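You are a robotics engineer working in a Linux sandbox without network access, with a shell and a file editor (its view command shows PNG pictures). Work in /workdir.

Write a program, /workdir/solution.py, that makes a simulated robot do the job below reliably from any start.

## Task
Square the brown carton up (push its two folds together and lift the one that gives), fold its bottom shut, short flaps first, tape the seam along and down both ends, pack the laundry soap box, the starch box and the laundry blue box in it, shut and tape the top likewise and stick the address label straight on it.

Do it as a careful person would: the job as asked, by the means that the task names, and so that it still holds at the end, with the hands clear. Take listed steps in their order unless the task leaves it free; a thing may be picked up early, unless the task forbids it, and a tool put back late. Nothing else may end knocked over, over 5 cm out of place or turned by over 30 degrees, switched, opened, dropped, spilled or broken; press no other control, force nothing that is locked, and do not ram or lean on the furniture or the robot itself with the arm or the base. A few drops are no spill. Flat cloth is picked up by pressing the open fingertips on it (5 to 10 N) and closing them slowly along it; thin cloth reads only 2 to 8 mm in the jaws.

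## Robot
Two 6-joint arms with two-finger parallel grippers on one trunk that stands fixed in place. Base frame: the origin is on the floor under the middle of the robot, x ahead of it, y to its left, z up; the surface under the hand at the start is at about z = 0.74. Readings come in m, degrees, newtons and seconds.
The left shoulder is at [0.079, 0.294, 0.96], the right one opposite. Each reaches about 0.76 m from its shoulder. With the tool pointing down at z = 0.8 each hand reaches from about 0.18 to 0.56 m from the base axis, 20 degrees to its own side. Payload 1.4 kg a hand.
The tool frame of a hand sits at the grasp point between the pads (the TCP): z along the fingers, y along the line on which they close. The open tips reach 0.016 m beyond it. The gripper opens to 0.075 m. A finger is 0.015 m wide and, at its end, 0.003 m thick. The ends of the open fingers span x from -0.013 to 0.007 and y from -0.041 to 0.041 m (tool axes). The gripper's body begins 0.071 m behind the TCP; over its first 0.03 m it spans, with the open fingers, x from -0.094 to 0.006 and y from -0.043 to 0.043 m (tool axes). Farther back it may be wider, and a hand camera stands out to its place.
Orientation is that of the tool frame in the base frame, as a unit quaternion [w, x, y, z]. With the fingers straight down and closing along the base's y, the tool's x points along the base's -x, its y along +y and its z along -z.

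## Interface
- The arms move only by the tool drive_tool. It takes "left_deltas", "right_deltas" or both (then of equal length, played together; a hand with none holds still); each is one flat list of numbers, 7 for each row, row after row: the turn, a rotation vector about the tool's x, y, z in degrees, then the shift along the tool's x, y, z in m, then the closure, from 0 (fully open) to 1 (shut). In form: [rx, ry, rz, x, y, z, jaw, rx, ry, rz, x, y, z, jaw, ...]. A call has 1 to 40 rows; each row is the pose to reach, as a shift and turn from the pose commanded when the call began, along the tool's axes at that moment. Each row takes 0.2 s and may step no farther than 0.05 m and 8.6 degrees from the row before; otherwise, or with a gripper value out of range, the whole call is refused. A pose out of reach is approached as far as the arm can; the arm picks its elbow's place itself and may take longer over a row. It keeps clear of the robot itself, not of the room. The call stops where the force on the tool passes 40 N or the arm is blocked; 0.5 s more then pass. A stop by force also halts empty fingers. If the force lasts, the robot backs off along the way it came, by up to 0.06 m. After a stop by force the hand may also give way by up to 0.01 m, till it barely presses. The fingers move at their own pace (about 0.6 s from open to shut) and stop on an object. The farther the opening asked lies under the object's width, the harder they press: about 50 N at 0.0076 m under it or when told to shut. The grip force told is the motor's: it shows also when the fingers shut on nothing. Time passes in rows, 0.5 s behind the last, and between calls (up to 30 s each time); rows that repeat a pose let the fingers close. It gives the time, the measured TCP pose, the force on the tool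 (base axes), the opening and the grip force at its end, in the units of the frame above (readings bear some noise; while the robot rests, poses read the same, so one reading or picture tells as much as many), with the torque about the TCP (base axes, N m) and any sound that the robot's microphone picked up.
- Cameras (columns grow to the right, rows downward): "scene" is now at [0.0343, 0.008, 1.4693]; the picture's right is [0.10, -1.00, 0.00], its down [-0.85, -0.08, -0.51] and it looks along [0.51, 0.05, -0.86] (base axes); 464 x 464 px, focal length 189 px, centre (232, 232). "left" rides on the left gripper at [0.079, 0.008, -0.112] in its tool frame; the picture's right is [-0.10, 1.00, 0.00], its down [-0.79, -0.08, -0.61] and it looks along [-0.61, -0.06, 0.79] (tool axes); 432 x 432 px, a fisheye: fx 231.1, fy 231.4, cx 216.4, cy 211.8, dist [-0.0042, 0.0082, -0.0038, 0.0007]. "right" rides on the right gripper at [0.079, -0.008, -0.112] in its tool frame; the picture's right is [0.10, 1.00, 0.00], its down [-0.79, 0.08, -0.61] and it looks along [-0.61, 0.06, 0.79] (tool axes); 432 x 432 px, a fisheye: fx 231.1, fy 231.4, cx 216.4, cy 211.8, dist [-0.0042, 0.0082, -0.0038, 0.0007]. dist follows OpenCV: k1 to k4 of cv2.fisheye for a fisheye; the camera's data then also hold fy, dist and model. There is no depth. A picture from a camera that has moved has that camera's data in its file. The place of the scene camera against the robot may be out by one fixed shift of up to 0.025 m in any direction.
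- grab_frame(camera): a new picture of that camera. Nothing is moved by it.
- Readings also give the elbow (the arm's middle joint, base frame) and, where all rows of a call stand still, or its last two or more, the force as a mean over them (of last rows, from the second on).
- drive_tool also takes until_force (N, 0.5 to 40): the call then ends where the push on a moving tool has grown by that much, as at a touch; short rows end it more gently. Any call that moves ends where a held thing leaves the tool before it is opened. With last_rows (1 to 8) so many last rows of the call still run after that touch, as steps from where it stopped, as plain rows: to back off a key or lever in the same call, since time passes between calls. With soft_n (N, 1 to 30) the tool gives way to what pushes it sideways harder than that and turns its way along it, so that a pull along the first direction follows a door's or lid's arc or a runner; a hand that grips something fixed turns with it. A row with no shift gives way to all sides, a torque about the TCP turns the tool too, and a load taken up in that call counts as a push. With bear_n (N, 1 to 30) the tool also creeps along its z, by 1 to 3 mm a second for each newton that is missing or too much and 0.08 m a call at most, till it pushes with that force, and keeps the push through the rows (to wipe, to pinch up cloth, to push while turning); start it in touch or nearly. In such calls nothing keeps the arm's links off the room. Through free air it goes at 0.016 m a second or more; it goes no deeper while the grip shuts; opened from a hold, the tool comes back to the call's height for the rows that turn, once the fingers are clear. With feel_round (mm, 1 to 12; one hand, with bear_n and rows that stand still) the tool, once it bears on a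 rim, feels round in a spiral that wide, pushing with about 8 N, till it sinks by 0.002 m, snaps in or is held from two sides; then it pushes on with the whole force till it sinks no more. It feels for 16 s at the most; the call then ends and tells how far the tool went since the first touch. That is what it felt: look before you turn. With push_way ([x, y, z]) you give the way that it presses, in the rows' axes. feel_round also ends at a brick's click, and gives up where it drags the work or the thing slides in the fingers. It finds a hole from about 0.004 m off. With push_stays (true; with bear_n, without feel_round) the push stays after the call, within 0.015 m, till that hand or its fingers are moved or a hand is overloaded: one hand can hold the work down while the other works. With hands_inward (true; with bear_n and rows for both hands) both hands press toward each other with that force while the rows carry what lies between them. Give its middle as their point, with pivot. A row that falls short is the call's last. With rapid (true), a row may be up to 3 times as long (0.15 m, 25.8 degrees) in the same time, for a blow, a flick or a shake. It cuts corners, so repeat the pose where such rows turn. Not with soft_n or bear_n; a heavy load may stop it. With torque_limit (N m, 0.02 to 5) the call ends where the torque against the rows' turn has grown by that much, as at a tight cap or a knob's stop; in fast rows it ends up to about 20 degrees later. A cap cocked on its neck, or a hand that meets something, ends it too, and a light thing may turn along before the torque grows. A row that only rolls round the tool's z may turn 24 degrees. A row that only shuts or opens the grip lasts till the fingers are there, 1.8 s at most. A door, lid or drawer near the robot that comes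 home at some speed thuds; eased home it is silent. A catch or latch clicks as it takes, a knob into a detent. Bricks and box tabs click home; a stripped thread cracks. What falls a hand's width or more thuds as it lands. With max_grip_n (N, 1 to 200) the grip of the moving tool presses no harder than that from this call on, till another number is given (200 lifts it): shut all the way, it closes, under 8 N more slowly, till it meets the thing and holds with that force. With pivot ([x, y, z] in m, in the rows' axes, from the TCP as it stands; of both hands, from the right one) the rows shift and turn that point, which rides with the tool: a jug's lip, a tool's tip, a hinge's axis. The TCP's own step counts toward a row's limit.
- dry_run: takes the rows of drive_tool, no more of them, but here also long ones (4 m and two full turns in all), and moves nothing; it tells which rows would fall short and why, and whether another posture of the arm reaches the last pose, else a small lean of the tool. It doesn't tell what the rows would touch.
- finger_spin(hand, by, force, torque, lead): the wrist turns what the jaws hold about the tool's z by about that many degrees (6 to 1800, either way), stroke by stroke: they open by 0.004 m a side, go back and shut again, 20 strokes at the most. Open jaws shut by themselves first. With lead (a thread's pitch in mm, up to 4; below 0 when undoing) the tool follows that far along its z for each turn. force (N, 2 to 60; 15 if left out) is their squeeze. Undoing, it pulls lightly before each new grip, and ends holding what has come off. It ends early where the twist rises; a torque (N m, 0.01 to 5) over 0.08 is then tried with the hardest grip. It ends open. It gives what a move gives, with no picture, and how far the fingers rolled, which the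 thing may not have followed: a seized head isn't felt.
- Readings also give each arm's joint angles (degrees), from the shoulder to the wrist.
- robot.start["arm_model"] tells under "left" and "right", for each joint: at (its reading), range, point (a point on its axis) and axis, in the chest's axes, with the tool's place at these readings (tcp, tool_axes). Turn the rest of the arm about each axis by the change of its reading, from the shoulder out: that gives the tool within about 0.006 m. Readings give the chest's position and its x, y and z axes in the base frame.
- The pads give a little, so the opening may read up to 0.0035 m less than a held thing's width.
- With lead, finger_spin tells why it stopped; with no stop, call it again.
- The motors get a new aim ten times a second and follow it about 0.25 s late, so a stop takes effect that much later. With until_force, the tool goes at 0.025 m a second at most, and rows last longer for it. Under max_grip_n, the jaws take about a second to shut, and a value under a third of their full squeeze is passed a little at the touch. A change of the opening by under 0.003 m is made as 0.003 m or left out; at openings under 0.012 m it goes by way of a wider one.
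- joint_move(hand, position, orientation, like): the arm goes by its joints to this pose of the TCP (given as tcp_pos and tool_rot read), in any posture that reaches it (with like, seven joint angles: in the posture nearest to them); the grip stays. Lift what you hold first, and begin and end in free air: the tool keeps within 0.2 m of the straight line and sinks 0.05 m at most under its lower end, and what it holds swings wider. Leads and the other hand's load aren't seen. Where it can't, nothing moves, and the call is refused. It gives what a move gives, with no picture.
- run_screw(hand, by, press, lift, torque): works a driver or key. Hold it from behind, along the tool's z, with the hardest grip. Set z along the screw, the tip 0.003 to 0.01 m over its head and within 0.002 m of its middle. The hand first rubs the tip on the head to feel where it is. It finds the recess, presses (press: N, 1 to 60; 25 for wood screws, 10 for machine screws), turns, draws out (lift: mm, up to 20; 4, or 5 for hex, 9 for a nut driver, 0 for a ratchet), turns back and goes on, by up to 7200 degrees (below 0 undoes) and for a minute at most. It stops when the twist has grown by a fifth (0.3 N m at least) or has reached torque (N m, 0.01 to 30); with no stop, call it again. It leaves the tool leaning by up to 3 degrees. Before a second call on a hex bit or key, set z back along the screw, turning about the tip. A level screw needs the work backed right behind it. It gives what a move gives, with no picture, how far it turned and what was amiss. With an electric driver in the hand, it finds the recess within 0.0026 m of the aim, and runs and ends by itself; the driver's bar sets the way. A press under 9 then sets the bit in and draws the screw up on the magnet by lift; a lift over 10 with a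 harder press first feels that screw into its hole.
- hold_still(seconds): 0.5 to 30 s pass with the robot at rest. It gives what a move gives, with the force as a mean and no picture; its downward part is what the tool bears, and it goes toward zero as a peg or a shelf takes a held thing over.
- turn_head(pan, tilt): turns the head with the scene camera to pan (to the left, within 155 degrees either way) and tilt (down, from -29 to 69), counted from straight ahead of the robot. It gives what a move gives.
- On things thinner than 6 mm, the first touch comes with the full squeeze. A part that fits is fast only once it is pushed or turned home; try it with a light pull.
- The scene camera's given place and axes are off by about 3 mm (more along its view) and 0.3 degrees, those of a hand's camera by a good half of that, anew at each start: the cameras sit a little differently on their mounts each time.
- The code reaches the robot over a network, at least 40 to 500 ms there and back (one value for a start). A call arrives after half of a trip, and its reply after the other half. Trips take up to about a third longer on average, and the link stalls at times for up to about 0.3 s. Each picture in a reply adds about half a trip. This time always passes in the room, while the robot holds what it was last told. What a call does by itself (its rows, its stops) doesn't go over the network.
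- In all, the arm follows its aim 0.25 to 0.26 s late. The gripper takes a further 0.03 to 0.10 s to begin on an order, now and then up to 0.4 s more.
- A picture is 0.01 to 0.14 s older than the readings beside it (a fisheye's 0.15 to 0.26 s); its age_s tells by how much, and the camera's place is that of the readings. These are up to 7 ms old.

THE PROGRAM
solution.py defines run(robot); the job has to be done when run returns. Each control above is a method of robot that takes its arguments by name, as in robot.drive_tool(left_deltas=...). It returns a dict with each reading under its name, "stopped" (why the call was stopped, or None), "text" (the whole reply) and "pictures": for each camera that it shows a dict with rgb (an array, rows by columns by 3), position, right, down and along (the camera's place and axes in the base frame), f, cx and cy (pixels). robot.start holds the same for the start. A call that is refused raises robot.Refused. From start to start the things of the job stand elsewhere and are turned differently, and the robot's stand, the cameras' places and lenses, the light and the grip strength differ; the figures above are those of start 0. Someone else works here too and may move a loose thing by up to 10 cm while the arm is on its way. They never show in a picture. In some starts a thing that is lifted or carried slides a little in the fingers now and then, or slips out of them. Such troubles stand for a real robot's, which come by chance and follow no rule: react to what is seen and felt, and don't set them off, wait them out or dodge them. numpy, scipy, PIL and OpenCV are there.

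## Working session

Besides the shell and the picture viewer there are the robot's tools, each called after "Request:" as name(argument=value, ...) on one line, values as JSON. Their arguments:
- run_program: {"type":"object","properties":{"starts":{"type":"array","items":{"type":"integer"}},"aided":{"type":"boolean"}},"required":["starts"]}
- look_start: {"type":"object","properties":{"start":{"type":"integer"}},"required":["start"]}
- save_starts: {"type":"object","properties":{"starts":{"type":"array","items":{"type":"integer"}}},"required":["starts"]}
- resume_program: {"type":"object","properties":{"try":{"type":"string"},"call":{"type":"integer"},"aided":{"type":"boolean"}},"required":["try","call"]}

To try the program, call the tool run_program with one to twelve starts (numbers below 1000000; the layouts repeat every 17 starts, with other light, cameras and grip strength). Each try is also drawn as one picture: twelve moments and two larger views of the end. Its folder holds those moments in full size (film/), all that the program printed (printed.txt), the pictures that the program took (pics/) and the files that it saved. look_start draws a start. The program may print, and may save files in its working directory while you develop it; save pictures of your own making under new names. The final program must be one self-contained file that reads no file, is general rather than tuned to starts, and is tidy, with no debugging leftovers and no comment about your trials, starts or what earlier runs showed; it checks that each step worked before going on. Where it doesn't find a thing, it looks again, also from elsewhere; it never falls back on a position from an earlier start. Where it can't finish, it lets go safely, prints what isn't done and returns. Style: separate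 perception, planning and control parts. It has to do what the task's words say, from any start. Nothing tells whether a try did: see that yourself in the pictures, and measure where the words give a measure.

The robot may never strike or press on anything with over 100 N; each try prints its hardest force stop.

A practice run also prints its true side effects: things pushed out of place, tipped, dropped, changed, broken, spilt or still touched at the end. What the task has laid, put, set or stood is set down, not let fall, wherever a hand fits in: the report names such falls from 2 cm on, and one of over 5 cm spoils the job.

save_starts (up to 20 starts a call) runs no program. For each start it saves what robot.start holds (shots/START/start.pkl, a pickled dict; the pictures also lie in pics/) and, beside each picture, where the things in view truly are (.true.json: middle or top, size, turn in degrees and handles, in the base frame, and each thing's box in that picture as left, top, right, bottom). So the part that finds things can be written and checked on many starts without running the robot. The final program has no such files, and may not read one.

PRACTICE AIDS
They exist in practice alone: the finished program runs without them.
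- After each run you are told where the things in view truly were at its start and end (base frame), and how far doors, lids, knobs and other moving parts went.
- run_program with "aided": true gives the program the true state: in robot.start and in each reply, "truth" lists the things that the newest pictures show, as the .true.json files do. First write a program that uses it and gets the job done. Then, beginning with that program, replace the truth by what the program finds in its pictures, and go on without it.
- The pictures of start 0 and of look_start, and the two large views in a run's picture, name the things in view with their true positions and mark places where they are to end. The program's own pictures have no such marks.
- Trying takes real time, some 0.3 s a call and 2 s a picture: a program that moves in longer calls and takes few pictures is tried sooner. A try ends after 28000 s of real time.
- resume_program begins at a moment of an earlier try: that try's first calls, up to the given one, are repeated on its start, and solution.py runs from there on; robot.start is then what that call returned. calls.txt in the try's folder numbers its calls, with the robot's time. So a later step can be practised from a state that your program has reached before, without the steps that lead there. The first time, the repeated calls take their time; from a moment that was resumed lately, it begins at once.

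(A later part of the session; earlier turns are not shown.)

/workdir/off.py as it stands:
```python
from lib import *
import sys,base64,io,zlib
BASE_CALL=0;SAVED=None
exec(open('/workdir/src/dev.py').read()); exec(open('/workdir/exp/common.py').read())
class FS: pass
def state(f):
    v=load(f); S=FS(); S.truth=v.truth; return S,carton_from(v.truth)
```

```bash
cd /workdir; cat exp/common.py; cat src/dev.py; cat go.sh mk.sh lq.sh lg.sh sc.sh
```

```text
def cal0(A):
    A.error['left'].values=vec(0.0154, 0.0009, 0.0015, 0.8532, 0.297, -0.2147, 0.1644, -0.3613, 0.1609, 2.7239, 0.0795, -1.0374, -0.0002, -0.0006, 0.0009, 0.0169, -0.1254, 0.1074)
    A.error['right'].values=vec(-0.0036, 0.0001, 0.0029, 0.3732, 0.0603, -0.8316, -0.6367, 0.028, 0.1129, -0.7261, -1.6167, 3.1362, -0.0014, 0.0019, 0.0027, 0.2626, 0.1264, 0.1504)
def tube(S):
    T=S.truth; l,r=vec(*T['brown carton left wall']['centre']),vec(*T['brown carton right wall']['centre'])
    return (l+r)/2, unit(l-r), vec(*T['brown carton back wall']['axis'])
def hold(h,c,u,phi,a,cam,d=0.104):
    f=unit(np.cross(u,Z)); s=SIDE[h]
    dd=np.cos(np.radians(phi))*f-np.sin(np.radians(phi))*Z
    z=np.cos(np.radians(a))*dd-s*np.sin(np.radians(a))*u
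    R=frame(z,-cam*s*u)
    return Pose(c+s*(d+0.007)*u-0.016*z,R)
def turn(S,A,c0,u,h0,h1,c1=None,F=7,off=0*Z,par=None,opening=0.055):
    par=par or {'left':(58,-1,35),'right':(45,1,10)}
    c1=vec(*(c0 if c1 is None else c1)[:2],0.74+h1); jaw=jaw_for(opening)
    H=lambda h,c,phi,out=0: hold(h,c,u,phi+par[h][2],*par[h][:2],d=0.104+out)
    P=lambda h,c,phi: pressing(h,H(h,c,phi),-SIDE[h]*F*u)
    path=[]
    for t in np.linspace(0,1,10):
        a=np.radians(90*t); c=c0+(c1-c0)*t; c[2]=0.74+h0*np.cos(a)+h1*np.sin(a)+0.02
        path.append((c+rot(u,90*t)@off,90*t))
    path.append((c1+rot(u,90)@off,90))
    S.say('margins',[[int(reach_margin(h,P(h,*s))) for s in path] for h in HANDS])
    for h in HANDS: A.travel(h,H(h,c0+off,0,0.025),room(S)+[Block(Pose(c0,frame(Z,u)),(0.21,2*h1,2*h0))],jaw); A.rest(h)
    for h in HANDS: A.look(h)
    A.follow({h:[H(h,c0+off,0),P(h,c0+off,0)] for h in HANDS},speed=0.04); S.say(S.angles(),tube(S))
    A.look('scene')
    A.follow({h:[P(h,*s) for s in path[:-1]] for h in HANDS},speed=0.08,spin=25); A.look('scene'); S.say(S.angles(),tube(S))
    A.follow({h:[P(h,*path[-1])] for h in HANDS},speed=0.04,spin=25); S.say(S.angles(),tube(S))
    A.follow({h:[H(h,*path[-1]),H(h,*path[-1],0.025),H(h,path[-1][0]+0.04*Z,70,0.05)] for h in HANDS},speed=0.08); A.look('scene'); S.say(S.angles(),tube(S))
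def room(S,skip=()):
    B=[Block(Pose((0.6,0,0.64)),(0.7,2,0.2)),Block(Pose((0,0,1.0)),(0.1,0.1,1.2)),Block(Pose((0,0,0.7)),(0.33,0.8,0.32)),Block(Pose((0.72,-0.18,0.87)),(0.16,0.44,0.27))]
    for n,t in S.truth.items():
        if 'size' in t and 'centre' in t and 'carton' not in n and 'leaflet' not in n and n not in skip: B.append(Block(Pose(t['centre'],rot(Z,t['yaw'])),t['size']))
    return B
ROLLER=vec(0.141,-0.050,0)
GRIP=Pose((-0.05,-0.0235,-0.002),rot(Z,3)@rot(Y,-30)@DOWN)
def gun_pose(centre,lean,travel=Y):
    R=rot(np.cross(Z,travel),lean)@np.column_stack([-Z,-travel,np.cross(Z,travel)])
    return Pose(centre-R@ROLLER,R)*GRIP
def take_gun(S,A,K):
    t=S.truth['blue tape gun']; G=K['gun']=Pose(t['centre'],rot(Z,t['yaw']))*GRIP
    A.travel('right',G.shifted(0.06*Z),room(S)+K['C'].blocks(),OPEN,speed=0.25); A.rest('right'); A.look('right'); A.move('right',G,speed=0.06); A.grip('right',SHUT); A.wait(0.5)
    A.shift('right',0.15*Z,speed=0.08); A.wait(0.5); A.look('right'); S.say(S.truth['blue tape gun'])
GUN_BALLS=np.array([[*GRIP.inv()(vec(x,y,0)),r] for x,y,r in ((0.141,-0.05,0.03),(0.09,-0.03,0.035),(0.033,0.009,0.062),(-0.05,-0.025,0.02),(-0.14,-0.028,0.02))])
def roller(A): return (A.pose('right')*GRIP.inv())(ROLLER)
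def gunsay(S,A,tag=''):
    G=A.pose('right')*GRIP.inv(); t=S.truth['blue tape gun']
    S.say(tag,'roller',roller(A),'n',G.R[:,2],'centre',G.p,'true',t['centre'],t['yaw'],t['tilt'])
WN={'left':LEFT,'back':BACK,'right':RIGHT,'front':FRONT}
def carton_from(T,old=None):
    C=Carton(Pose(),90.0 if old is None else old.square)
    if old: C.flaps=dict(old.flaps)
    for n,t in T.items():
        w=n.split()
        if n.startswith('brown carton') and 'now' in t:
            if w[3]=='wall': C.square=180-t['now'] if w[2]=='back' else t['now']
            else: C.flaps[TOP if w[3]=='top' else BOTTOM,WN[w[2]]]=t['now']
    a,b=[],[]
    for n,t in T.items():
        w=n.split()
        if n=='brown carton': a.append(C.wall(FRONT)[0].p); b.append(t['centre'])
        elif n.startswith('brown carton') and 'now' in t:
            if w[3]=='wall': a.append(C.wall(WN[w[2]])[0].p); b.append(t['centre'])
            else:
                k=(TOP if w[3]=='top' else BOTTOM,WN[w[2]]); a+=[C.flap(*k).pose.p,C.hinge(*k).p]; b+=[t['centre'],t['pivot']]
    a,b=np.array(a),np.array(b)
    if len(a)<4: return old
    R=Rotation.align_vectors(b-b.mean(0),a-a.mean(0))[0].as_matrix()
    C.pose=Pose(b.mean(0)-R@a.mean(0),R); C.res=np.abs(C.pose(a)-b).max(); return C
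def see(S,A,K,tag='',cam='scene'):
    A.look(cam); C=K['C']=carton_from(S.seen,K.get('C'))
    S.say(tag,'c',C.pose.p,'x',C.pose.R[:,0].round(2),'z',C.pose.R[:,2].round(2),'sq',C.square,'B',[C.flaps[BOTTOM,w] for w in range(4)],'T',[C.flaps[TOP,w] for w in range(4)]); return C
def pinch(C,end,wall,bend,cam,skew=0,along=0,depth=0.03):
    F=C.hinge(end,wall)*Pose(R=rot(X,-bend))
    return F*Pose((along,0,FLAP-depth),rot(Y,skew)@frame(-Z,cam*X))
def corners(C):
    S=np.array([[x,y,z] for x in(-1,1) for y in(-1,1) for z in(-1,1)])
    return np.vstack([b.pose(S*b.half) for b in C.blocks()])
def placed(C,pose):
    D=Carton(pose,C.square); D.flaps=dict(C.flaps); return D
def standing(place,head,end):
    return Pose(vec(*place[:2],TABLE_Z+(0.12 if end==BOTTOM else 0.05)),frame(end*Z,heading(head)))
def plan_turn(C,goal,end,wall,hand):
    up=rot(np.cross(end*C.pose.R[:,2],Z),90); axis=np.cross(end*C.pose.R[:,2],Z)
    local=C.pose.inv()(corners(C)); best=None
    for flip in (0,180):
      yaw=wrap(yaw_of(goal.R[:,0])+flip-yaw_of(up@C.pose.R[:,0]))
      if abs(yaw)>125: continue
      for start in (0.0,0.3,0.6):
        way=[]
        for t in np.linspace(0,1,11):
            R=rot(Z,yaw*np.clip((t-start)/(1-start),0,1))@rot(axis,90*min(t/0.8,1))@C.pose.R
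            p=C.pose.p+t*(goal.p-C.pose.p); p[2]=TABLE_Z-(local@R.T)[:,2].min()+0.015*min(1,t*5); way.append(placed(C,Pose(p,R)))
        way.append(placed(C,Pose(goal.p,R)))
        for cam in (1,-1):
          for skew in (-20,-10,0,10,20):
            for b1 in ((-25,-10,0),(-35,-10,0),(-35,0,0),(-35,-10,-12)):
              P=[pinch(D,end,wall,b,cam,skew) for D,b in zip(way,np.interp(np.linspace(0,1,12),[0,0.5,1],b1))]
              m=reach_margin(hand,P[0]*Pose(-0.05*Z),*P)
              if best is None or m>best[0]: best=(m,P,(flip,int(yaw),start,cam,skew,b1),way[-1])
    return best
def fold_pose(C,end,wall,angle,R,rho=0.048,off=0,along=0,opening=0):
    F=C.hinge(end,wall)*Pose(R=rot(X,-angle)); n=-F.R[:,1]
    tips=vec([0.007,0,0.016],[-0.013,0,0.016])@R.T
    w=np.exp(-(tips@n)/0.002); w/=w.sum()
    return Pose(F(vec(along,-CARD/2-off,rho))-w@tips,R)
def take_flap(S,A,h,C,end,wall,P):
    F=C.flap(end,wall).pose; tip=P(0.016*Z); along=F.inv()(tip)[0]
    at=lambda d: Pose(F(vec(along,0,FLAP/2-d))-0.016*P.R[:,2],P.R)
    S.say('take',[int(reach_margin(h,p)) for p in (at(-0.015),at(0.04),P)])
    A.travel(h,at(-0.015),room(S)+C.blocks(),OPEN); A.rest(h); A.move(h,at(0.04),speed=0.08); A.move(h,(P,jaw_for(0.02)),speed=0.04); A.grip(h,SHUT)
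    if A.opening(h)<0.0015: raise StepFailed('no flap')
def aiming(head,down,cam):
    z=np.cos(np.radians(down))*heading(head)-np.sin(np.radians(down))*Z
    return frame(z,cam*heading(head+90))

SHUT_BALLS=hand_balls(0)
def tilted(head,fore,side,cam):
    return frame(np.tan(np.radians(fore))*heading(head)+np.tan(np.radians(side))*heading(head+90)-Z,heading(head+180+cam))
def level(head,fore,cam=0):
    return rot(heading(head+90),-fore)@frame(-Z,heading(head+180+cam))
FINGERS=np.array([[x,s*t,z] for s in (-1,1) for x,t,z in ((0.007,0.003,0.015),(-0.006,0.003,0.015),(0.008,0.014,-0.034),(-0.053,0.014,-0.034))])
def crease_moment(wall,angle): return (0.55 if wall in SHORT_WALLS else 0.8)*np.radians(0.384*angle+4.7)
def others(C,end,wall): return [b for b,k in zip(C.blocks(),[0]*4+list(C.flaps)) if k!=(end,wall) and not (k and k[1] in SHORT_WALLS and C.flaps[k]>50)]
def judge(h,P,B,balls):
    m=reach_margin(h,*P)
    return (m,-1) if m<5 else (m,clearance(np.vstack([carried(p,balls) for p in P]),B))
def brief(S): return ' '.join(x for x in S.angles().split() if S.end+'f' in x or 'lw' in x)+' '+S.where()[:22]
def straddle_pose(C,end,wall,cam,skew,along,u,depth):
    return C.hinge(end,wall)*Pose((along,u,-depth),rot(Y,skew)@frame(-Z,cam*X))*Pose(-0.015*Z)
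def plan_straddle(C,end,wall,blocks,hands=HANDS):
    B=blocks+[C.flap(end,w) for w in LONG_WALLS]; out=[]
    for h in hands:
      for cam in (1,-1):
        for skew in (-30,-20,-10,0,10,20,30):
          for along in (-0.04,-0.03,-0.02,-0.01,0,0.01,0.02,0.03,0.04):
            m,g=judge(h,[straddle_pose(C,end,wall,cam,skew,along,0.018,d) for d in (-0.065,0,0.036)],B,hand_balls(0.064))
            out.append((round(min(g,0.02)+min(m,15)/1500-abs(along)/10,4),h,int(m),round(g,3),(cam,skew,along)))
    return sorted(out,key=lambda o:-o[0])
def overbend(S,A,K,end,wall,hands=HANDS):
    S.end='bt'[end==TOP]
    C=K['C']; r=plan_straddle(C,end,wall,room(S),hands)[0]; S.say(r); h=r[1]
    Q=lambda u,d: straddle_pose(C,end,wall,*r[-1],u,d)
    A.travel(h,Q(0.018,-0.065),room(S)+C.blocks(),jaw_for(0.064)); A.rest(h)
    A.move(h,Q(0.018,-0.03),pressing(h,Q(0.018,0),-7*Z),pressing(h,Q(0.02,0.018),-8*Z),speed=0.05); S.say('in',brief(S))
    A.move(h,(pressing(h,Q(0.014,0.036),-8*Z),jaw_for(0.044)),speed=0.04); S.say('deep',brief(S))
    A.move(h,(pressing(h,Q(0.007,0.036),-6*Z),jaw_for(0.028)),speed=0.02,max_grip_n=25); A.wait(2); S.say('squeezed',brief(S))
    A.move(h,(Q(0.018,0.01),jaw_for(0.06)),Q(0.018,-0.065),speed=0.08,max_grip_n=200); A.rest(h); return see(S,A,K)
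def relocate(S,A,K,end,place,head,h='right'):
    C=K['C']; goal=placed(C,C.pose.turned(rot(Z,wrap(head-yaw_of(C.pose.R[:,0]),180))).shifted(vec(*place,C.pose.p[2])-C.pose.p))
    m,w,cam,skew=max((reach_margin(h,*[pinch(D,end,w,C.flaps[end,w],cam,skew).shifted(z*Z) for D in (C,goal) for z in (0,0.045)])-abs(skew)/3,w,cam,skew) for w in LONG_WALLS for cam in (1,-1) for skew in (-20,0,20))
    S.say('relocate',m,w,cam,skew); take_flap(S,A,h,C,end,w,pinch(C,end,w,C.flaps[end,w],cam,skew))
    A.move(h,pinch(goal,end,w,C.flaps[end,w],cam,skew),speed=0.08,spin=30); A.grip(h,jaw_for(0.03)); A.move(h,A.goal(h)*Pose(-0.06*Z)); return see(S,A,K)
def plan_hold(C,end,wall,hand,blocks,others):
    B=blocks+[b for b,k in zip(C.blocks(),[0]*4+list(C.flaps)) if k!=(end,wall)]; out=[]
    for cam in (1,-1):
      for skew in (-45,-30,-15,0,15,30,45):
        for along in ((-0.03,0,0.03) if wall in SHORT_WALLS else (-0.06,0,0.06)):
          for bend in (0,-10,-20):
            P=pinch(C,end,wall,C.flaps[end,wall]+bend,cam,skew,along,0.02)
            sol=[solve_arm(hand,p) for p in (P,P*Pose(-0.05*Z))]; m=min(s[1] for s in sol)
            if m<5: continue
            b=arm_balls(hand,sol[0][0],hand_balls(0.004)); g=clearance(arm_balls(hand,sol[0][0],hand_balls(0.05)),B); o=clearance(b,(),others)
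            out.append((round(min(g,0.015)+min(m,15)/1000+min(o,0.03)+bend/4000,4),(cam,skew,along,bend),int(m),round(g,3),round(o,3),P))
    return sorted(out,key=lambda o:-o[0])
CAMERA_AT=vec(0.079,0,-0.112)
def viewpoint(h,target,az,el,dist,blocks,others=None):
    best=None
    for da in (0,15,-15,30,-30):
      for de in (0,12,-12):
        for dd in (0,0.06):
          for roll in (0,40,-40,80,-80):
            sight=-(np.cos(np.radians(el+de))*heading(az+da)+np.sin(np.radians(el+de))*Z)
            R=frame(sight,-Z+0.01*heading(az))@rot(Z,180+roll)@rot(Y,12)
            P=Pose(target-(dist+dd)*sight-R@CAMERA_AT,R); j,m=solve_arm(h,P)
            for Pq in (P,):
              if m<6: continue
              g=clearance(arm_balls(h,j,hand_balls(0.075)),blocks,others)
              if g<0.025: continue
              s=min(g,0.03)*1000+min(m,12)-abs(da)/4-abs(de)/3-dd*80-abs(roll)/40
              if best is None or s>best[0]: best=(s,P,(da,de,dd,roll,int(m),round(g,3)))
    return best

TIP=vec(-0.008,0,0.016); BACKLINE=unit([-0.045,0,-0.05])
def stroke_pose(C,end,wall,a,side,along,lap=0.024,flat=40,cam=0):
    H=C.hinge(end,wall); tilt=np.interp(a,[0,50,70,80,100,122],[27,flat-3,flat,flat-2,28,20])
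    R=rot(H.R[:,1],side)@level(yaw_of(H.R[:,1]),-tilt,cam); F=H*Pose(R=rot(X,-a))
    if a<=90-(48-tilt): at=F(vec(along,-CARD/2,FLAP)); return Pose(at-R@(TIP+lap*BACKLINE),R),at
    at=F(vec(along,-CARD/2,FLAP-lap)); return Pose(at-R@TIP,R),at
def plan_stroke(C,end,wall,blocks,last,hands=HANDS,flat=40):
    out=[]; B=blocks+others(C,end,wall)
    for h in hands:
      for cam in (0,15,-15,30,-30):
        for side in (-24,-16,-8,0,8,16,24):
          for along in (-0.02,-0.01,0,0.01,0.02):
            m,g=judge(h,[stroke_pose(C,end,wall,a,side,along,flat=flat,cam=cam)[0] for a in (0,50,75,last)],B,SHUT_BALLS[8:])
            out.append((round(min(g,0.02)+min(m,15)/1500-abs(along)/10-abs(cam)/10000,4),h,int(m),round(g,3),dict(side=side,along=along,flat=flat,cam=cam)))
            if m<0: break
    return sorted(out,key=lambda o:-o[0])
def stroke(S,A,K,end,wall,steps=((0,10,20,30,41,52),(62,72),(80,90),(100,112),(124,)),hands=HANDS,err=0*Z,flat=40):
    S.end='bt'[end==TOP]
    C=K['C']; r=plan_stroke(C,end,wall,room(S),steps[-1][-1],hands,flat)[0]; S.say(r); h=r[1]; H=C.hinge(end,wall)
    def P(a):
        Q,at=stroke_pose(C,end,wall,a,**r[-1]); F=1.0+crease_moment(wall,max(a,12))/max(H.inv()(at)[1],0.017)
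        return pressing(h,Q,-F*Z,at).shifted(err)
    A.travel(h,stroke_pose(C,end,wall,0,**r[-1])[0].shifted(0.025*Z+err),room(S)+C.blocks(),SHUT); A.rest(h)
    for angs in steps:
        if A.move(h,*[P(a) for a in angs],speed=0.06,spin=20): raise StepFailed('stop')
        D=carton_from(S.truth,C); S.say(angs[-1],brief(S),'tip',D.hinge(end,wall).inv()(A.pose(h)(TIP)).round(3),A.force(h))
    A.move(h,*[stroke_pose(C,end,wall,a,**r[-1])[0].shifted(dz*Z) for a,dz in ((90,0.005),(60,0.02),(50,0.06))],speed=0.1); A.rest(h); return see(S,A,K)
def long_pose(C,end,wall,a,fore,lean,along=0,rho=0.055,off=0):
    H=C.hinge(end,wall); F=H*Pose(R=rot(X,-a)); away=H.R[:,0]*np.sign(H.R[0,0])
    R=frame(np.tan(np.radians(lean))*H.R[:,1]+np.tan(np.radians(fore))*away-Z,-away)
    at=F(vec(0,-CARD/2-0.002-off,rho))+along*away
    return Pose(at-R@vec(-0.002,0,0.015),R),at,F.R[:,1]
def close_long(S,A,K,end,steps=((0,8),(16,),(24,),(32,),(45,),(60,75),(90,)),extra=0):
    C=K['C']; W=dict(zip(HANDS,sorted(LONG_WALLS,key=lambda w:-C.wall(w)[0].p[1]))); par={}
    for h in HANDS:
        par[h]=max(((min(reach_margin(h,*[long_pose(C,end,W[h],a,f,l,off=o)[0] for a,o in ((0,0.02),(45,0),(90,0))]),20)-abs(f)/5-abs(l-35)/4,f,l) for f in (-10,0,10,20,30) for l in (30,35,45)))
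    S.say(par)
    def P(h,a):
        Q,at,n=long_pose(C,end,W[h],a,*par[h][1:]); return pressing(h,Q,n*(crease_moment(W[h],a)/0.055+extra),at)
    for h in HANDS: A.travel(h,long_pose(C,end,W[h],0,*par[h][1:],off=0.02)[0],room(S)+C.blocks(),SHUT); A.rest(h)
< truncated lines 225-243 >
...e(C,end,wall,a,f,l,off=o)[0] for a,o in ((0,0.02),(45,0),(90,0))]),20)-abs(f)/5-abs(l-40)/4,f,l) for f in (-10,0,10,20,30) for l in (30,40,50)))
    S.say('push',h,_,f,l)
    def P(a):
        Q,at,n=long_pose(C,end,wall,a,f,l,rho=np.interp(a,[50,90],[rho,0.054])); return pressing(h,Q,n*(crease_moment(wall,a)/rho)-down*Z*min(1,a/15),at)
    A.travel(h,long_pose(C,end,wall,0,f,l,rho=rho,off=0.02)[0],room(S)+C.blocks(),SHUT); A.rest(h); yield
    for angs in steps:
        stop=A.move(h,*[P(a) for a in angs],speed=0.05)
        S.say(angs[-1],brief(S),A.force('left'),A.force('right'))
        if stop: raise StepFailed(stop)
def end_pinch(C,end,wall,a,skew,cam=-1,rho=0.05,inset=0.022,toward=heading(130)):
    H=C.hinge(end,wall); s=np.sign(H.R[:,0]@toward); F=H*Pose(R=rot(X,-a))
    z=-np.sin(np.radians(skew))*s*X-np.cos(np.radians(skew))*Z
    R=frame(z,cam*(Z-s*X))
    return F*Pose(vec(s*(0.097-inset),0,rho)-0.012*z,R)

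def shut_long(S,A,K,end):
    C=K['C']; first,second=sorted(LONG_WALLS,key=lambda w:-C.wall(w)[0].p@heading(40)); h='right'
    E=lambda a,D=C: end_pinch(D,end,first,a,75,inset=0.03); a0=C.flaps[end,first]
    A.travel('left',E(a0)*Pose(-0.05*Z),room(S)+C.blocks(),jaw_for(0.04)); A.rest('left'); A.look('left')
    A.move('left',E(a0),speed=0.05); settle(A,'left',E(a0)); A.grip('left',SHUT); C=see(S,A,K)
    Q=lambda z: press_pose(C,end,second,z,lean=15,inset=0.04)
    A.travel(h,Q(0.045),room(S)+C.blocks(),OPEN); settle(A,h,Q(0.045)); A.look(h)
    off=A.goal(h).p-Q(0.045).p
    A.move(h,pressing(h,Q(0.02),-2*Z).shifted(off),pressing(h,Q(0),-8*Z).shifted(off),speed=0.03); S.say('held',brief(S),A.pose(h).p-Q(0).p,A.force(h))
    G=A.goal('left'); H=C.hinge(end,first); F=lambda a: G.turned(rot(H.R[:,0],a0-a),H.p)
    for angs in ((15,30),(45,),(60,),(70,)):
        A.move('left',*[F(a) for a in angs],spin=25); S.say(angs[-1],brief(S),A.force('left'),A.opening('left'))
    see(S,A,K)
    A.move(h,Q(0.02),Q(0.08),speed=0.08); A.rest(h); see(S,A,K)
    for _ in push_long(S,A,K,'right',end,second,((0,10,20),(32,45),(60,75),(88,))): pass
    see(S,A,K)
    A.move(h,A.goal(h).shifted(0.04*Z-0.02*C.hinge(end,second).R[:,1]),A.goal(h).shifted(0.08*Z-0.07*C.hinge(end,second).R[:,1]),speed=0.08); see(S,A,K)
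    A.move('left',F(55),F(40),spin=25); A.grip('left',jaw_for(0.02)); A.move('left',A.goal('left')*Pose(-0.05*Z),speed=0.08); see(S,A,K)
def gun_view(S,A,target,az,el,dist=0.17):
    v=viewpoint('left',target,az,el,dist,room(S,['blue tape gun'])+S.keep['C'].blocks(),np.vstack([A.balls('right'),carried(A.pose('right'),GUN_BALLS)]))
    A.travel('left',v[1],room(S,['blue tape gun'])+S.keep['C'].blocks()+[Block(Pose(b[:3]),[1.6*b[3]]*3) for b in carried(A.pose('right'),GUN_BALLS)],OPEN); A.wait(0.5); return A.look('left')

def fold_by_end(S,A,K,end,wall,last=82,down=4,goal=None):
    C=K['C']; a0=C.flaps[end,wall]; h='left'; EP=lambda D,a,k: end_pinch(D,end,wall,a,k,rho=0.056,inset=0.024)
    m,skew=max((min(reach_margin(h,EP(C,a0,k)*Pose(-0.05*Z),*[EP(C,a,k) for a in (a0,45,last)],*([EP(goal,42,k),EP(goal,42,k)*Pose(-0.04*Z)] if goal else [])),20)-abs(k-75)/5,k) for k in (60,68,75,83,90)); S.say('end pinch',m,skew)
    E=EP(C,a0,skew)
    A.travel(h,E*Pose(-0.05*Z),room(S)+C.blocks(),jaw_for(0.04)); A.rest(h)
    A.move(h,E,speed=0.05); settle(A,h,E); A.grip(h,SHUT)
    G=A.goal(h); H=C.hinge(end,wall); F=lambda a: G.turned(rot(H.R[:,0],a0-a),H.p)
    P=lambda a: pressing(h,F(a),-(0.5+down*a/70)*Z,H.p+0.07*H.R[:,0]*np.sign(H.R[:,0]@(G.p-H.p)))
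    for angs in ((a0+10,max(a0+15,45),60),(75,),(last,)):
        A.move(h,*[P(a) for a in angs],spin=25); S.say(angs[-1],brief(S),A.force(h))
    A.wait(2)
    A.move(h,P(60),F(42),spin=25); S.say('back',brief(S))
    if goal:
        A.move(h,*[C.pose.toward(goal.pose,t)*C.pose.inv()*F(42) for t in np.linspace(0,1,6)[1:]],speed=0.08,spin=25); S.say('moved',brief(S))
    A.grip(h,jaw_for(0.02)); A.move(h,A.goal(h)*Pose(-0.04*Z),speed=0.08); return see(S,A,K)
def seam(C,end):
    """frame on the shut lid: x from the near end to the far end, z up"""
    x=C.pose.R[:,0]*np.sign(C.pose.R[:,0]@heading(-30))
    return Pose(C.pose(end*(HEIGHT/2+CARD/2)*Z),frame(Z,x))
def pincer(C,end,a,along,fore,rho=0.058,up=0):
    F=seam(C,end); R=frame(np.tan(np.radians(fore))*F.R[:,0]-Z,-F.R[:,0]); t=np.radians(a)
    at=F(vec(along,0,rho*np.cos(t)+0.002*np.sin(t)-0.002+up))
    return Pose(at-R@vec(0.002 if fore>10 else -0.003,0,0.016),R),at,min(2*(0.072-rho*np.sin(t)+0.002*np.cos(t)),0.075)
def hold_seam(S,A,K,end,along=-0.055):
    C=K['C']; h='left'; a0=np.mean([C.flaps[end,w] for w in LONG_WALLS])
    m,fore=max((min(reach_margin(h,pincer(C,end,a0,along,f,up=0.03)[0],pincer(C,end,90,along,f)[0]),15)-abs(f-15)/5,f) for f in range(0,60,5)); S.say('hold',m,fore)
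    Q=pincer(C,end,a0,along,fore,up=0.025)[0]
    A.travel(h,Q,room(S)+C.blocks(),OPEN); settle(A,h,Q); A.look(h); off=A.goal(h).p-Q.p
    def P(a):
        Q,at,o=pincer(C,end,a,along,fore); return pressing(h,Q,-24*Z*np.clip((a-a0)/(90-a0),0,1),at).shifted(off),jaw_for(o)
    for angs in ((a0,50),(60,75),(90,)):
        A.move(h,*[P(a) for a in angs],speed=0.04); S.say(angs[-1],brief(S),A.force(h),A.opening(h))
    return see(S,A,K)

def gun_true(S,A):
    t=S.truth['blue tape gun']; G=A.pose('right')*GRIP.inv(); return (vec(*t['centre'])-G.p).round(3)
class Roll:
    def __init__(s,S,A,F,off=None):
        s.S,s.A,s.F=S,A,F; s.fix=0*Z if off is None else F.R.T@off
    def Q(s,x,z,L): return gun_pose(s.F(vec(x,0,z)),L,-s.F.R[:,0])
    def P(s,x,z,L,fx,fz): return pressing('right',s.Q(x,z,L),s.F.R@vec(fx,0,fz+5),s.F(vec(x,0,z))).shifted(s.F.R@s.fix)
    def go(s,*steps,speed=0.04):
        for x,z,L,fx,fz in steps:
            stop=s.A.move('right',s.P(x,z,L,fx,fz),speed=speed,spin=20)
            at=s.F.inv()(roller(s.A)); s.fix=s.fix+0.6*(vec(x,0,z)-at)*[fx==0,1,fz==0]
            G=s.F.R.T@(s.A.pose('right')*GRIP.inv()).R
            s.S.say((x,z,L,fx,fz),at.round(3),'L',int(np.degrees(np.arcsin(G[0,0]))),'axis',G[::2,2].round(2),(s.F.R.T@s.A.force('right')).round(),s.A.opening('right'),brief(s.S))
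            if stop: raise StepFailed(stop)

HANDLE=vec(-0.0928,-0.017,0)
def gun_truth(t,G):
    def res(w):
        R=from_rotvec(w)@G.R
        return np.r_[(R@HANDLE-np.subtract(t['handles'][0],t['centre']))*1000,np.degrees(np.arccos(R[2,2]))-t['tilt'],0.15*w]
    w=least_squares(res,np.zeros(3)).x; return Pose(t['centre'],from_rotvec(w)@G.R)
class Roll2:
    """steers by the true gun pose"""
    def __init__(s,S,A,F,fix):
        s.S,s.A,s.F=S,A,F; s.fix=fix; s.grip=GRIP; s.update()
    def update(s):
        s.A.look('right'); H=s.A.pose('right'); s.T=gun_truth(s.S.truth['blue tape gun'],H*s.grip.inv()); s.grip=s.T.inv()*H
    def Q(s,x,z,L): return gun_pose(s.F(vec(x,0,z)),L,-s.F.R[:,0])*GRIP.inv()*s.grip
    def P(s,x,z,L,fx,fz): return pressing('right',s.Q(x,z,L),s.F.R@vec(fx,0,fz+5),s.F(vec(x,0,z))).shifted(s.F.R@s.fix)
    def go(s,*steps,speed=0.04):
        for x,z,L,fx,fz in steps:
            stop=s.A.move('right',s.P(x,z,L,fx,fz),speed=speed,spin=20); s.update()
            at=s.F.inv()(s.T(ROLLER)); s.fix=s.fix+0.6*(vec(x,0,z)-at)*[fx==0,1,fz==0]
            G=s.F.R.T@s.T.R
            s.S.say((x,z,L,fx,fz),at.round(3),'L',int(np.degrees(np.arcsin(G[0,0]))),'axis',np.degrees(G[::2,2]).round(),'grip',rotvec(s.grip.R@GRIP.R.T).round(),(s.F.R.T@s.A.force('right')).round(),brief(s.S))
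            if stop: raise StepFailed(stop)
def anchor_pose(h,at,blocks,others):
    best=None
    for hd in range(-90,91,15):
      for f in (0,15,30,45,55,62):
        R=level(hd,f); P=Pose(at-R@vec(0.003 if f>10 else -0.003,0,0.016),R); j,m=solve_arm(h,P); m=min(m,reach_margin(h,P.shifted(0.04*Z)))
        if m<3: continue
        s=min(m,20)-f/5+1000*min(0.06,clearance(arm_balls(h,j,SHUT_BALLS),blocks,others))/3
        if best is None or s>best[0]: best=(s,P,(hd,f,int(m)))
    return best
def loaded(hand,pose,*loads):
    joints=solve_arm(hand,pose)[0]; J=arm_jacobian(hand,joints)
    torques=sum(J.T@np.r_[f,np.cross(at-pose.p,f)] for f,at in loads)
    return arm_links(hand,joints+torques/JOINT_STIFFNESS)[1]
class Roll3(Roll2):
    def P(s,x,z,L,fx,fz):
        Q=s.Q(x,z,L); return loaded('right',Q,(s.F.R@vec(fx,0,fz),s.F(vec(x,0,z))),(5.3*Z,(Q*s.grip.inv()).p)).shifted(s.F.R@s.fix)
    def sync(s,*step):
        s.fix=0*Z; s.fix=s.F.R.T@(s.A.goal('right')*s.grip.inv())(ROLLER)-s.F.R.T@(s.P(*step)*s.grip.inv())(ROLLER); s.S.say('fix',s.fix)
    def go(s,*steps,speed=0.04):
        for x,z,L,fx,fz,free in steps:
            stop=s.A.move('right',s.P(x,z,L,fx,fz),speed=speed,spin=20); snd=[l for l in s.A.reading['text'].split('\n') if 'heard' in l]; s.update()
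            at=s.F.inv()(s.T(ROLLER)); s.fix=s.fix+0.6*(vec(x,0,z)-at)*['x' in free,1,'z' in free]
            G=s.F.R.T@s.T.R
            s.S.say((x,z,L,fx,fz),at.round(3),'L',int(np.degrees(np.arcsin(G[0,0]))),'ax',np.degrees(G[::2,2]).round(),'fix',s.fix.round(3),(s.F.R.T@s.A.force('right')).round(),s.S.where()[:22],stop or '',*snd)
def put_gun(S,A,K):
    h='right'; G=K['gun']; C=K['C']
    A.travel(h,G.shifted(0.05*Z),room(S,['blue tape gun'])+C.blocks(),load=GUN_BALLS)
    A.move(h,loaded(h,G.shifted(0.01*Z),(5*Z,(G*GRIP.inv()).p)),G.shifted(-0.002*Z),speed=0.04); A.grip(h,jaw_for(0.05)); A.move(h,G.shifted(0.07*Z),speed=0.1); A.look(h); S.say(S.truth['blue tape gun'])
def view_with(S,A,h,target,az,el,dist=0.17):
    B=room(S)+S.keep['C'].blocks(); v=viewpoint(h,target,az,el,dist,B,A.balls(HANDS[h=='left']))
    if v is None: return S.say('no view')
    A.travel(h,v[1],B,OPEN); A.wait(0.5); return A.look(h)
def park(S,A,h,jaw=OPEN): A.travel(h,Pose((0.25,0.42*SIDE[h],1.0),DOWN),room(S)+S.keep['C'].blocks(),jaw)
def label_grip(yaw,tilt,s):
    z=np.cos(np.radians(tilt))*heading(90+yaw)-np.sin(np.radians(tilt))*Z; R=frame(z,s*heading(yaw))
    return Pose(vec(np.clip(yaw/30,-1,1)*0.022,-0.057+0.009,0)-0.012*z,R)


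# ---- development only ----
import pickle, time, os, sys, io, base64, zlib
np.set_printoptions(precision=4, suppress=True, linewidth=200)
class _P(pickle.Pickler):
    def persistent_id(self, o):
        if isinstance(o, Spy): return '@robot'
        if isinstance(o, type) and globals().get(o.__name__) is o and o.__module__ == Pose.__module__: return o.__name__
def freeze(o):
    b = io.BytesIO(); _P(b, 2).dump(o); return zlib.compress(b.getvalue())
def thaw(b, robot=None):
    u = pickle.Unpickler(io.BytesIO(zlib.decompress(b))); u.persistent_load = lambda n: robot if n == '@robot' else globals()[n]
    return u.load()
class Spy:
    def __init__(self, robot):
        self.r = robot; self.start = robot.start; self.Refused = robot.Refused; self.n = BASE_CALL; self.arms = None; self.keep = {}
        self.truth = {}; self.note(robot.start); self.f = open('log.txt', 'w'); self.last = robot.start
        os.makedirs('k', exist_ok=True); os.makedirs('s', exist_ok=True)
    def note(self, rep):
        for t in rep.get('truth', []) or []: self.truth[t['name']] = t
        if rep.get('truth'): self.seen = {t['name']: t for t in rep['truth']}
    def attach(self):
        A = self.arms = Arms(self)
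        if SAVED: A.aim, A.jaw, self.keep = thaw(base64.b64decode(SAVED), self)
        return A
    def dump(self):
        if self.arms: open(f's/{self.n}', 'wb').write(freeze((self.arms.aim, self.arms.jaw, self.keep)))
    def __getattr__(self, name):
        def call(**kw):
            self.dump()
            self.n += 1
            rep = getattr(self.r, name)(**kw)
            self.note(rep)
            opts = {k: (len(v) // 7 if k.endswith('deltas') else v) for k, v in kw.items()}
            line = f"{self.n} {name} {opts} t={rep.get('time_s')} stop={rep.get('stopped')}"
            for h in HANDS:
                if h + '_tcp_pos' in rep and (h + '_deltas' in kw or kw.get('hand') == h or name == 'hold_still'):
                    line += f"\n     {h[0].upper()} p={rep[h+'_tcp_pos']} F={rep[h+'_force']} o={rep[h+'_opening']}"
            known = ('time_s', 'left_', 'right_', 'chest', 'head pan', 'left joints allow', 'right joints allow', 'taken')
            extra = [l for l in rep.get('text', '').split('\n') if not l.startswith(known)]
            if extra: line += '\n     !! ' + ' | '.join(extra)
            self.f.write(line + '\n'); self.f.flush()
            if name == 'grab_frame':
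                c = kw['camera']
                pic = dict(rep['pictures'][c]); pic['truth'] = rep.get('truth'); pic['reading'] = {k: v for k, v in self.last.items() if k not in ('pictures', 'truth', 'text')}
                pickle.dump(pic, open(f'k/{self.n:03d}_{c}.pkl', 'wb'))
                cv2.imwrite(f'k/{self.n:03d}_{c}.png', np.asarray(pic['rgb'])[..., ::-1])
            elif 'time_s' in rep: self.last = rep
            return rep
        return call
    def say(self, *a):
        s = ' '.join(str(x) for x in a); self.f.write('# ' + s + '\n'); self.f.flush()
    def angles(self):
        return ' '.join(f"{''.join(w[0] for w in n.split()[2:])}={t['now']:.0f}" for n, t in sorted(self.truth.items()) if 'now' in t)
    def fine(self):
        return ' '.join(f"{''.join(w[0] for w in n.split()[2:])}={t['now']:.1f}" for n, t in sorted(self.truth.items()) if 'now' in t)
    def where(self, name='brown carton'):
        t = self.truth.get(name, {}); return f"{t.get('centre')} yaw={t.get('yaw')} tilt={t.get('tilt')}"
def run(robot):
    S = Spy(robot); A = S.attach()
    try: main(S, A, S.keep)
    finally: S.dump()
#!/bin/bash
# go.sh exp RUN CALL [v]
cd /workdir; ./mk.sh exp/$1.py $2 $3 && python3 fake.py $2 $3 $4
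#!/bin/bash
# mk.sh exp.py [run call]: library + dev layer + experiment
cd /workdir
{ cat $(ls src/[0-8]*.py | sort); echo; echo "BASE_CALL=${3:-0}"
if [ -n "$2" ] && [ -f runs/$2/s/$3 ]; then echo "SAVED='$(base64 -w0 runs/$2/s/$3)'"; else echo "SAVED=None"; [ -n "$2" ] && echo "no saved state" >&2; fi
cat src/dev.py exp/common.py "$1"; } > solution.py; python3 -m py_compile solution.py
#!/bin/bash
cd /workdir; R=${1:-$(ls -d /workdir/runs/* | tail -1)}; sed 's/np.float64//g; s/np.int64//g' $R/log.txt | awk '/^[0-9]/{n=$1} /^#/{print n,$0} /!!/&&!/heard: rip *$/&&!/!! stopped/{print n,substr($0,5,170)}' | sed 's/  */ /g; s/\[ /[/g; s/, / /g' | cut -c1-${W:-200}; tail -n 3 $R/printed.txt | cut -c1-200
#!/bin/bash
# lg.sh [run] : compact log of newest run
R=${1:-$(ls -d /workdir/runs/* | tail -1)}; echo $R
grep -v "grab_frame\|!! stopped" $R/log.txt | sed -e "s/'position.*} t=/} t=/; s/_deltas//g; s/drive_tool //; s/stop=None//; s/the force on the tool changed.*/touch/; s/['{}]//g; s/, / /g" | awk '/^     /{sub(/^ +/," "); printf "%s",$0; next}{printf "\n%s",$0}END{print ""}' | cut -c1-${W:-260}
tail -n 12 $R/printed.txt | cut -c1-300
#!/bin/bash
# sc.sh [cols] : montage of the newest run's scene pictures
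cd /workdir; R=$(ls -d runs/* | tail -1); python3 mont.py v/a.png ${1:-4} ${2:-1.5} $(for f in $R/k/*scene.png; do echo $f@${C:-140,80,400,330}; done)
```

```bash
cd /workdir; sed -n 222,246p exp/common.py; echo ------; cat exp/e8.py; echo ------; cat exp/e11.py; echo -----; ls exp runs | tr '\n' ' '
```

```text
    def P(h,a):
        Q,at,n=long_pose(C,end,W[h],a,*par[h][1:]); return pressing(h,Q,n*(crease_moment(W[h],a)/0.055+extra),at)
    for h in HANDS: A.travel(h,long_pose(C,end,W[h],0,*par[h][1:],off=0.02)[0],room(S)+C.blocks(),SHUT); A.rest(h)
    for angs in steps:
        stop=A.follow({h:[P(h,a) for a in angs] for h in HANDS},speed=0.05)
        S.say(angs[-1],brief(S),A.force('left'),A.force('right'))
        if stop: raise StepFailed(stop)
    see(S,A,K)
    A.follow({h:[long_pose(C,end,W[h],a,*par[h][1:],off=o)[0] for a,o in ((75,0),(55,0.005),(45,0.04))] for h in HANDS},speed=0.08)
    return see(S,A,K)
def settle(A,h,P,tol=0.001):
    for _ in range(4):
        off=P.p-A.pose(h).p
        if np.linalg.norm(off)<tol: break
        A.move(h,A.goal(h).shifted(off),speed=0.05)
    return off
def press_pose(C,end,wall,z,inset=0.036,lean=10):
    H=C.hinge(end,wall); R=frame(np.tan(np.radians(lean))*H.R[:,1]-Z,-H.R[:,1])
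    return Pose(H(vec(0,inset,z))-R@vec(-0.003,0,0.016),R)
def push_long(S,A,K,h,end,wall,steps,down=2,rho=0.06):
    C=K['C']
    _,f,l=max(((min(reach_margin(h,*[long_pose(C,end,wall,a,f,l,off=o)[0] for a,o in ((0,0.02),(45,0),(90,0))]),20)-abs(f)/5-abs(l-40)/4,f,l) for f in (-10,0,10,20,30) for l in (30,40,50)))
    S.say('push',h,_,f,l)
    def P(a):
        Q,at,n=long_pose(C,end,wall,a,f,l,rho=np.interp(a,[50,90],[rho,0.054])); return pressing(h,Q,n*(crease_moment(wall,a)/rho)-down*Z*min(1,a/15),at)
------
def main(S,A,K):
    A.look('left'); A.look('right')
    L=A.aim['left'].shifted(-0.005*Y); R=A.aim['right']
    h=0.005
    A.follow({'left':[L,L,L],'right':[R.shifted(-0.012*Y),R.shifted(-0.012*Y+h*Z),R.shifted(h*Z)]},speed=0.04)
    for F,up in ((6,0.002),(12,0.008),(20,0.012),(27,0.012),(30,0.016),(30,0.022)):
        d=unit(vec(0,0.34,-up))
        A.follow({'left':[pressing('left',L.shifted(-0.0001*F*Y),-F*d-2*Z)],'right':[pressing('right',R.shifted((h+up)*Z+0.0001*F*Y),F*d)]},speed=0.04,spin=10)
        S.say(F,S.fine(),S.where())
        if S.truth['brown carton left wall']['now']>4: break
    else: return
    R0=R.shifted(h*Z); K.update(L=L,R0=R0)
    for th,F in ((12,22),(20,15),(30,10),(45,7),(60,5),(75,4),(90,4)):
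        t=np.radians(th); at=vec(0,0.14*(1-np.cos(t)),0.14*np.sin(t))
        d=unit(vec(0,0.34,0)-at)
        A.follow({'left':[pressing('left',L.shifted(-0.0001*F*Y),-F*d*Y-2*Z)],'right':[pressing('right',R0.shifted(at+(0.0001*F+0.002)*Y),F*d)]},speed=0.04,spin=10)
        S.say(th,S.fine(),S.where())
        if th in (30,60,90): A.look('scene'); A.look('right')
    A.shift('right',vec(0,-0.06,0.02),speed=0.04); S.say(S.fine(),S.where()); A.wait(3); S.say(S.fine()); A.look('scene')
------
def main(S,A,K):
    L,R0=K['L'],K['R0']; d=vec(-0.03,-0.09,0)
    def arc(th,F):
        t=np.radians(th); at=vec(0,0.14*(1-np.cos(t)),0.14*np.sin(t))
        return pressing('right',R0.shifted(at-0.003*Y+d),F)
    A.shift('left',0.012*Z); A.follow({h:[A.goal(h).shifted(d)] for h in HANDS},speed=0.06); S.say(S.fine(),S.where())
    A.move('right',arc(92,vec(0,3,-8)),speed=0.04,spin=10); S.say(S.fine(),S.where())
    L=L.shifted(d+0.012*Z)
    A.move('left',L.shifted(vec(0,0.01,0.01)),L.shifted(vec(0,0.04,0.07)),L.shifted(vec(-0.05,0.15,0.2)),speed=0.08); S.say(S.fine(),S.where())
    A.move('right',*[arc(th,F) for th,F in ((100,vec(0,2,-8)),(110,vec(0,1,-7)),(120,vec(0,0,-6)),(130,vec(0,0,-5)),(136,vec(0,0,-4)))],speed=0.06,spin=10); S.say(S.fine(),S.where())
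    A.move('right',*[arc(th,vec(0,0,-2)) for th in (130,120,110,100)],arc(90,0*Z),arc(90,0*Z).shifted(vec(0,-0.05,0.05)),speed=0.06); A.look('scene'); S.say(S.fine(),S.where())
    cal0(A)
    c,u,ax=tube(S); u=unit(u*[1,1,0])
    turn(S,A,c,u,0.074,0.119,off=0.01*Z)
-----
exp: common.py common_old.py e1.py e10.py e11.py e12.py e13.py e14.py e15.py e16.py e17.py e18.py e19.py e2.py e20.py e21.py e22.py e23.py e24.py e25.py e26.py e27.py e28.py e29.py e3.py e30.py e31.py e32.py e33.py e34.py e35.py e36.py e37.py e38.py e39.py e4.py e40.py e41.py e42.py e43.py e44.py e45.py e5.py e6.py e7.py e8.py e9.py  runs: 002_start12 003_start12 004_start12 005_start0 006_start0 006_start12 006_start9 007_start0 008_start0 009_start0 010_start0 011_start0 012_start0 013_start0 014_start0 015_start0 016_start0 017_start0 018_start0 019_start0 020_start0 021_start0 022_start0 023_start0 024_start0 025_start0 026_start0 027_start0 028_start0 029_start0 030_start0 031_start0 032_start0 033_start0 034_start0 035_start0 036_start0 037_start0 038_start0 039_start0 040_start0 041_start0 042_start0 043_start0 044_start0 045_start0 046_start0 047_start0 048_start0 049_start0 050_start0 051_start0 052_start0 053_start0 054_start0 055_start0 056_start0 057_start0 058_start0 059_start0 
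```

```bash
cd /workdir; for e in e37 e39 e40 e41 e44 e45; do echo "--- $e"; cat exp/$e.py; done; cat t27.py
```

```text
--- e37
def main(S,A,K):
    cal0(A); S.end='b'; C=K['C']; h='right'
    R=K['R']=Roll(S,A,seam(C,BOTTOM),K['off'])
    R.go((0.114,0.018,11,-1,0),(0.102,0.018,12,0,0),(0.09,0.016,13,0,0),(0.085,0.012,13,0,-5),(0.07,0.012,15,0,-8),(0.055,0.012,17,0,-10),(0.04,0.012,19,0,-10))
    A.look('scene'); A.look('left'); A.look('right')
--- e39
def main(S,A,K):
    cal0(A); S.end='b'; C=K['C']; h='right'; F=seam(C,BOTTOM)
    R=K['R']=Roll2(S,A,F,F.R.T@K['off'])
    R.go((0.114,0.018,11,-1,0),(0.102,0.018,12,0,0),(0.09,0.016,13,0,0),(0.085,0.012,13,0,-5),(0.07,0.012,15,0,-8),(0.055,0.012,17,0,-10),(0.04,0.012,19,0,-10),(0.025,0.012,19,0,-10))
    A.look('left')
    G=A.pose('left'); A.move('left',G.shifted(0.02*Z),(G.shifted(0.06*Z)*Pose(-0.02*Z),OPEN),speed=0.05); A.rest('left'); see(S,A,K)
    R.go((0.0,0.012,24,0,-10),(-0.02,0.012,26,0,-10),(-0.04,0.012,28,0,-10))
    gun_view(S,A,F(vec(0.06,0,0)),90,45,0.15); see(S,A,K)
--- e40
def main(S,A,K):
    cal0(A); S.end='b'; C=K['C']; h='right'; R=K['R']; F=R.F
    gun_view(S,A,F(vec(0.06,0,0)),90,40,0.17); see(S,A,K)
    R.go((0.0,0.012,24,0,-10),(-0.02,0.012,26,0,-10),(-0.04,0.012,28,0,-10),(-0.06,0.012,30,0,-10))
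    A.look('left'); see(S,A,K)
    R.go((-0.075,0.012,32,0,-10),(-0.09,0.012,34,0,-8))
    A.look('left'); see(S,A,K)
--- e41
def main(S,A,K):
    cal0(A); S.end='b'; C=K['C']; h='right'; F=seam(C,BOTTOM)
    R=K['R']=Roll3(S,A,F,0*Z); R.sync(-0.092,0.012,35,-2,-8)
    gun=carried(A.pose('right'),GUN_BALLS); at=F(vec(0.02,0.03,0)); B=room(S,['blue tape gun'])
    _,P,info=anchor_pose('left',at,B,np.vstack([A.balls('right'),gun])); S.say(info)
    A.travel('left',P.shifted(0.03*Z),B+C.blocks()+[Block(Pose(b[:3]),[1.6*b[3]]*3) for b in gun],SHUT); A.rest('left')
    A.move('left',P,pressing('left',P,-14*Z),speed=0.04); see(S,A,K)
    R.go((-0.096,0.012,42,-2,-4,'x'),(-0.098,0.012,48,-2,-1,'x'),(-0.106,0.014,53,-2,0,'xz'),(-0.118,0.012,56,-2,0,'xz'),(-0.122,0.0,57,-1,-1,'xz'),(-0.12,-0.008,57,0,-2,'xz'),(-0.116,-0.01,57,3,-2,'z'),(-0.116,-0.025,56,4,-2,'z'),(-0.116,-0.04,55,4,-2,'z'),(-0.116,-0.055,53,4,-2,'z'))
    see(S,A,K)
    R.go((-0.116,-0.06,48,4,-1,'z'),(-0.117,-0.06,42,5,0,'z'),(-0.12,-0.06,36,6,0,'z'),(-0.123,-0.06,30,6,0,'z'))
    see(S,A,K)
--- e44
def main(S,A,K):
    cal0(A); h='left'; C=K['C']; t=S.truth['address label']; L=Pose(t['centre'],rot(Z,t['yaw']))
    P=L*label_grip(0,13,-1); Q=P.shifted(-0.04*L.R[:,1]); lab=lambda: {k:v for k,v in S.truth['address label'].items() if k!='name'}
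    A.travel(h,Q,room(S,['address label'])+C.blocks(),jaw_for(0.026)); settle(A,h,Q); A.look(h)
    A.shift(h,P.p-Q.p,speed=0.04); settle(A,h,P); A.look(h); A.grip(h,SHUT); A.look(h); S.say(lab(),A.opening(h))
    G=A.goal(h)
    for d in (vec(0,-0.005,0.01),vec(0,-0.02,0.03),vec(0,-0.05,0.06),vec(0,-0.03,0.14)):
        A.move(h,G.shifted(L.R@d),speed=0.03); A.look('scene'); S.say(d,lab(),A.force(h))
    A.look(h); view_with(S,A,'right',vec(*S.truth['address label']['centre']),-90,20,0.25)
--- e45
def main(S,A,K):
    cal0(A); h='left'; C=K['C']; F=seam(C,BOTTOM); lab=lambda: (F.inv()(S.truth['address label']['centre']).round(3),[S.truth['address label'][k] for k in ('yaw','tilt','foot_top_z')])
    L=F*Pose((0,0.028,0.003),rot(Z,-90)); P=L*label_grip(0,15,-1); u=F.R[:,0]; S.say(reach_margin(h,P,P.shifted(0.06*Z)),yaw_of(u))
    view_with(S,A,'right',F(vec(-0.02,0,0.02)),-100,25,0.26)
    Q=P.shifted(0.07*Z+0.008*u)
    A.travel(h,Q,room(S,['address label'])+C.blocks()); settle(A,h,Q); off=A.goal(h).p-Q.p; A.look('right'); S.say(lab())
    for d in (0.045*Z+0.007*u,0.025*Z+0.003*u,0.008*Z,-0.002*Z):
        A.move(h,P.shifted(d+off),speed=0.03); A.look('right'); S.say(d,lab(),F.inv()(A.pose(h)(0.012*Z)),A.reading.get('text','')[-30:])
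    A.move(h,(P.shifted(off+0.005*Z),jaw_for(0.014)),speed=0.01); A.wait(0.7); A.look('right'); S.say('open',lab())
    A.shift(h,-0.03*u,speed=0.03); A.look('right'); S.say('back',lab())
    A.shift(h,-0.02*u+0.05*Z,speed=0.05); A.look('right'); S.say('up',lab(),S.where())
from off import *
def squeeze_pose(h,c,u,phi,a,cam,d=0.074):
    f=unit(np.cross(u,Z)); s=SIDE[h]
    dd=np.cos(np.radians(phi))*f-np.sin(np.radians(phi))*Z
    z=np.cos(np.radians(a))*dd-s*np.sin(np.radians(a))*u
    return Pose(c+s*(d+0.005)*u-0.016*z,frame(z,-cam*s*u))
table=[Block(Pose((0.6,0,0.64)),(0.7,2,0.2))]
for place,hd in (((0.47,-0.157),-11),((0.42,-0.22),-20),((0.5,-0.26),-30),((0.4,-0.1),5)):
    u=heading(hd+90); out=''
    for h in HANDS:
        best=[]
        for a in (30,45,55,65,75,85):
          for cam in (1,-1):
            for p0 in range(-30,61,15):
                P=[squeeze_pose(h,vec(*place,z),u,p0+t,a,cam) for t,z in ((0,0.86),(45,0.9),(90,0.844))]
                sol=[solve_arm(h,p) for p in P]; m=min(s[1] for s in sol)
                if m>0: best.append((int(m),a,cam,p0,int(1000*min(clearance(arm_balls(h,s[0],hand_balls(0.055)),table) for s in sol))))
        out+=f'\n   {h} {sorted(best)[::-1][:5]}'
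    print(place,hd,out)
```

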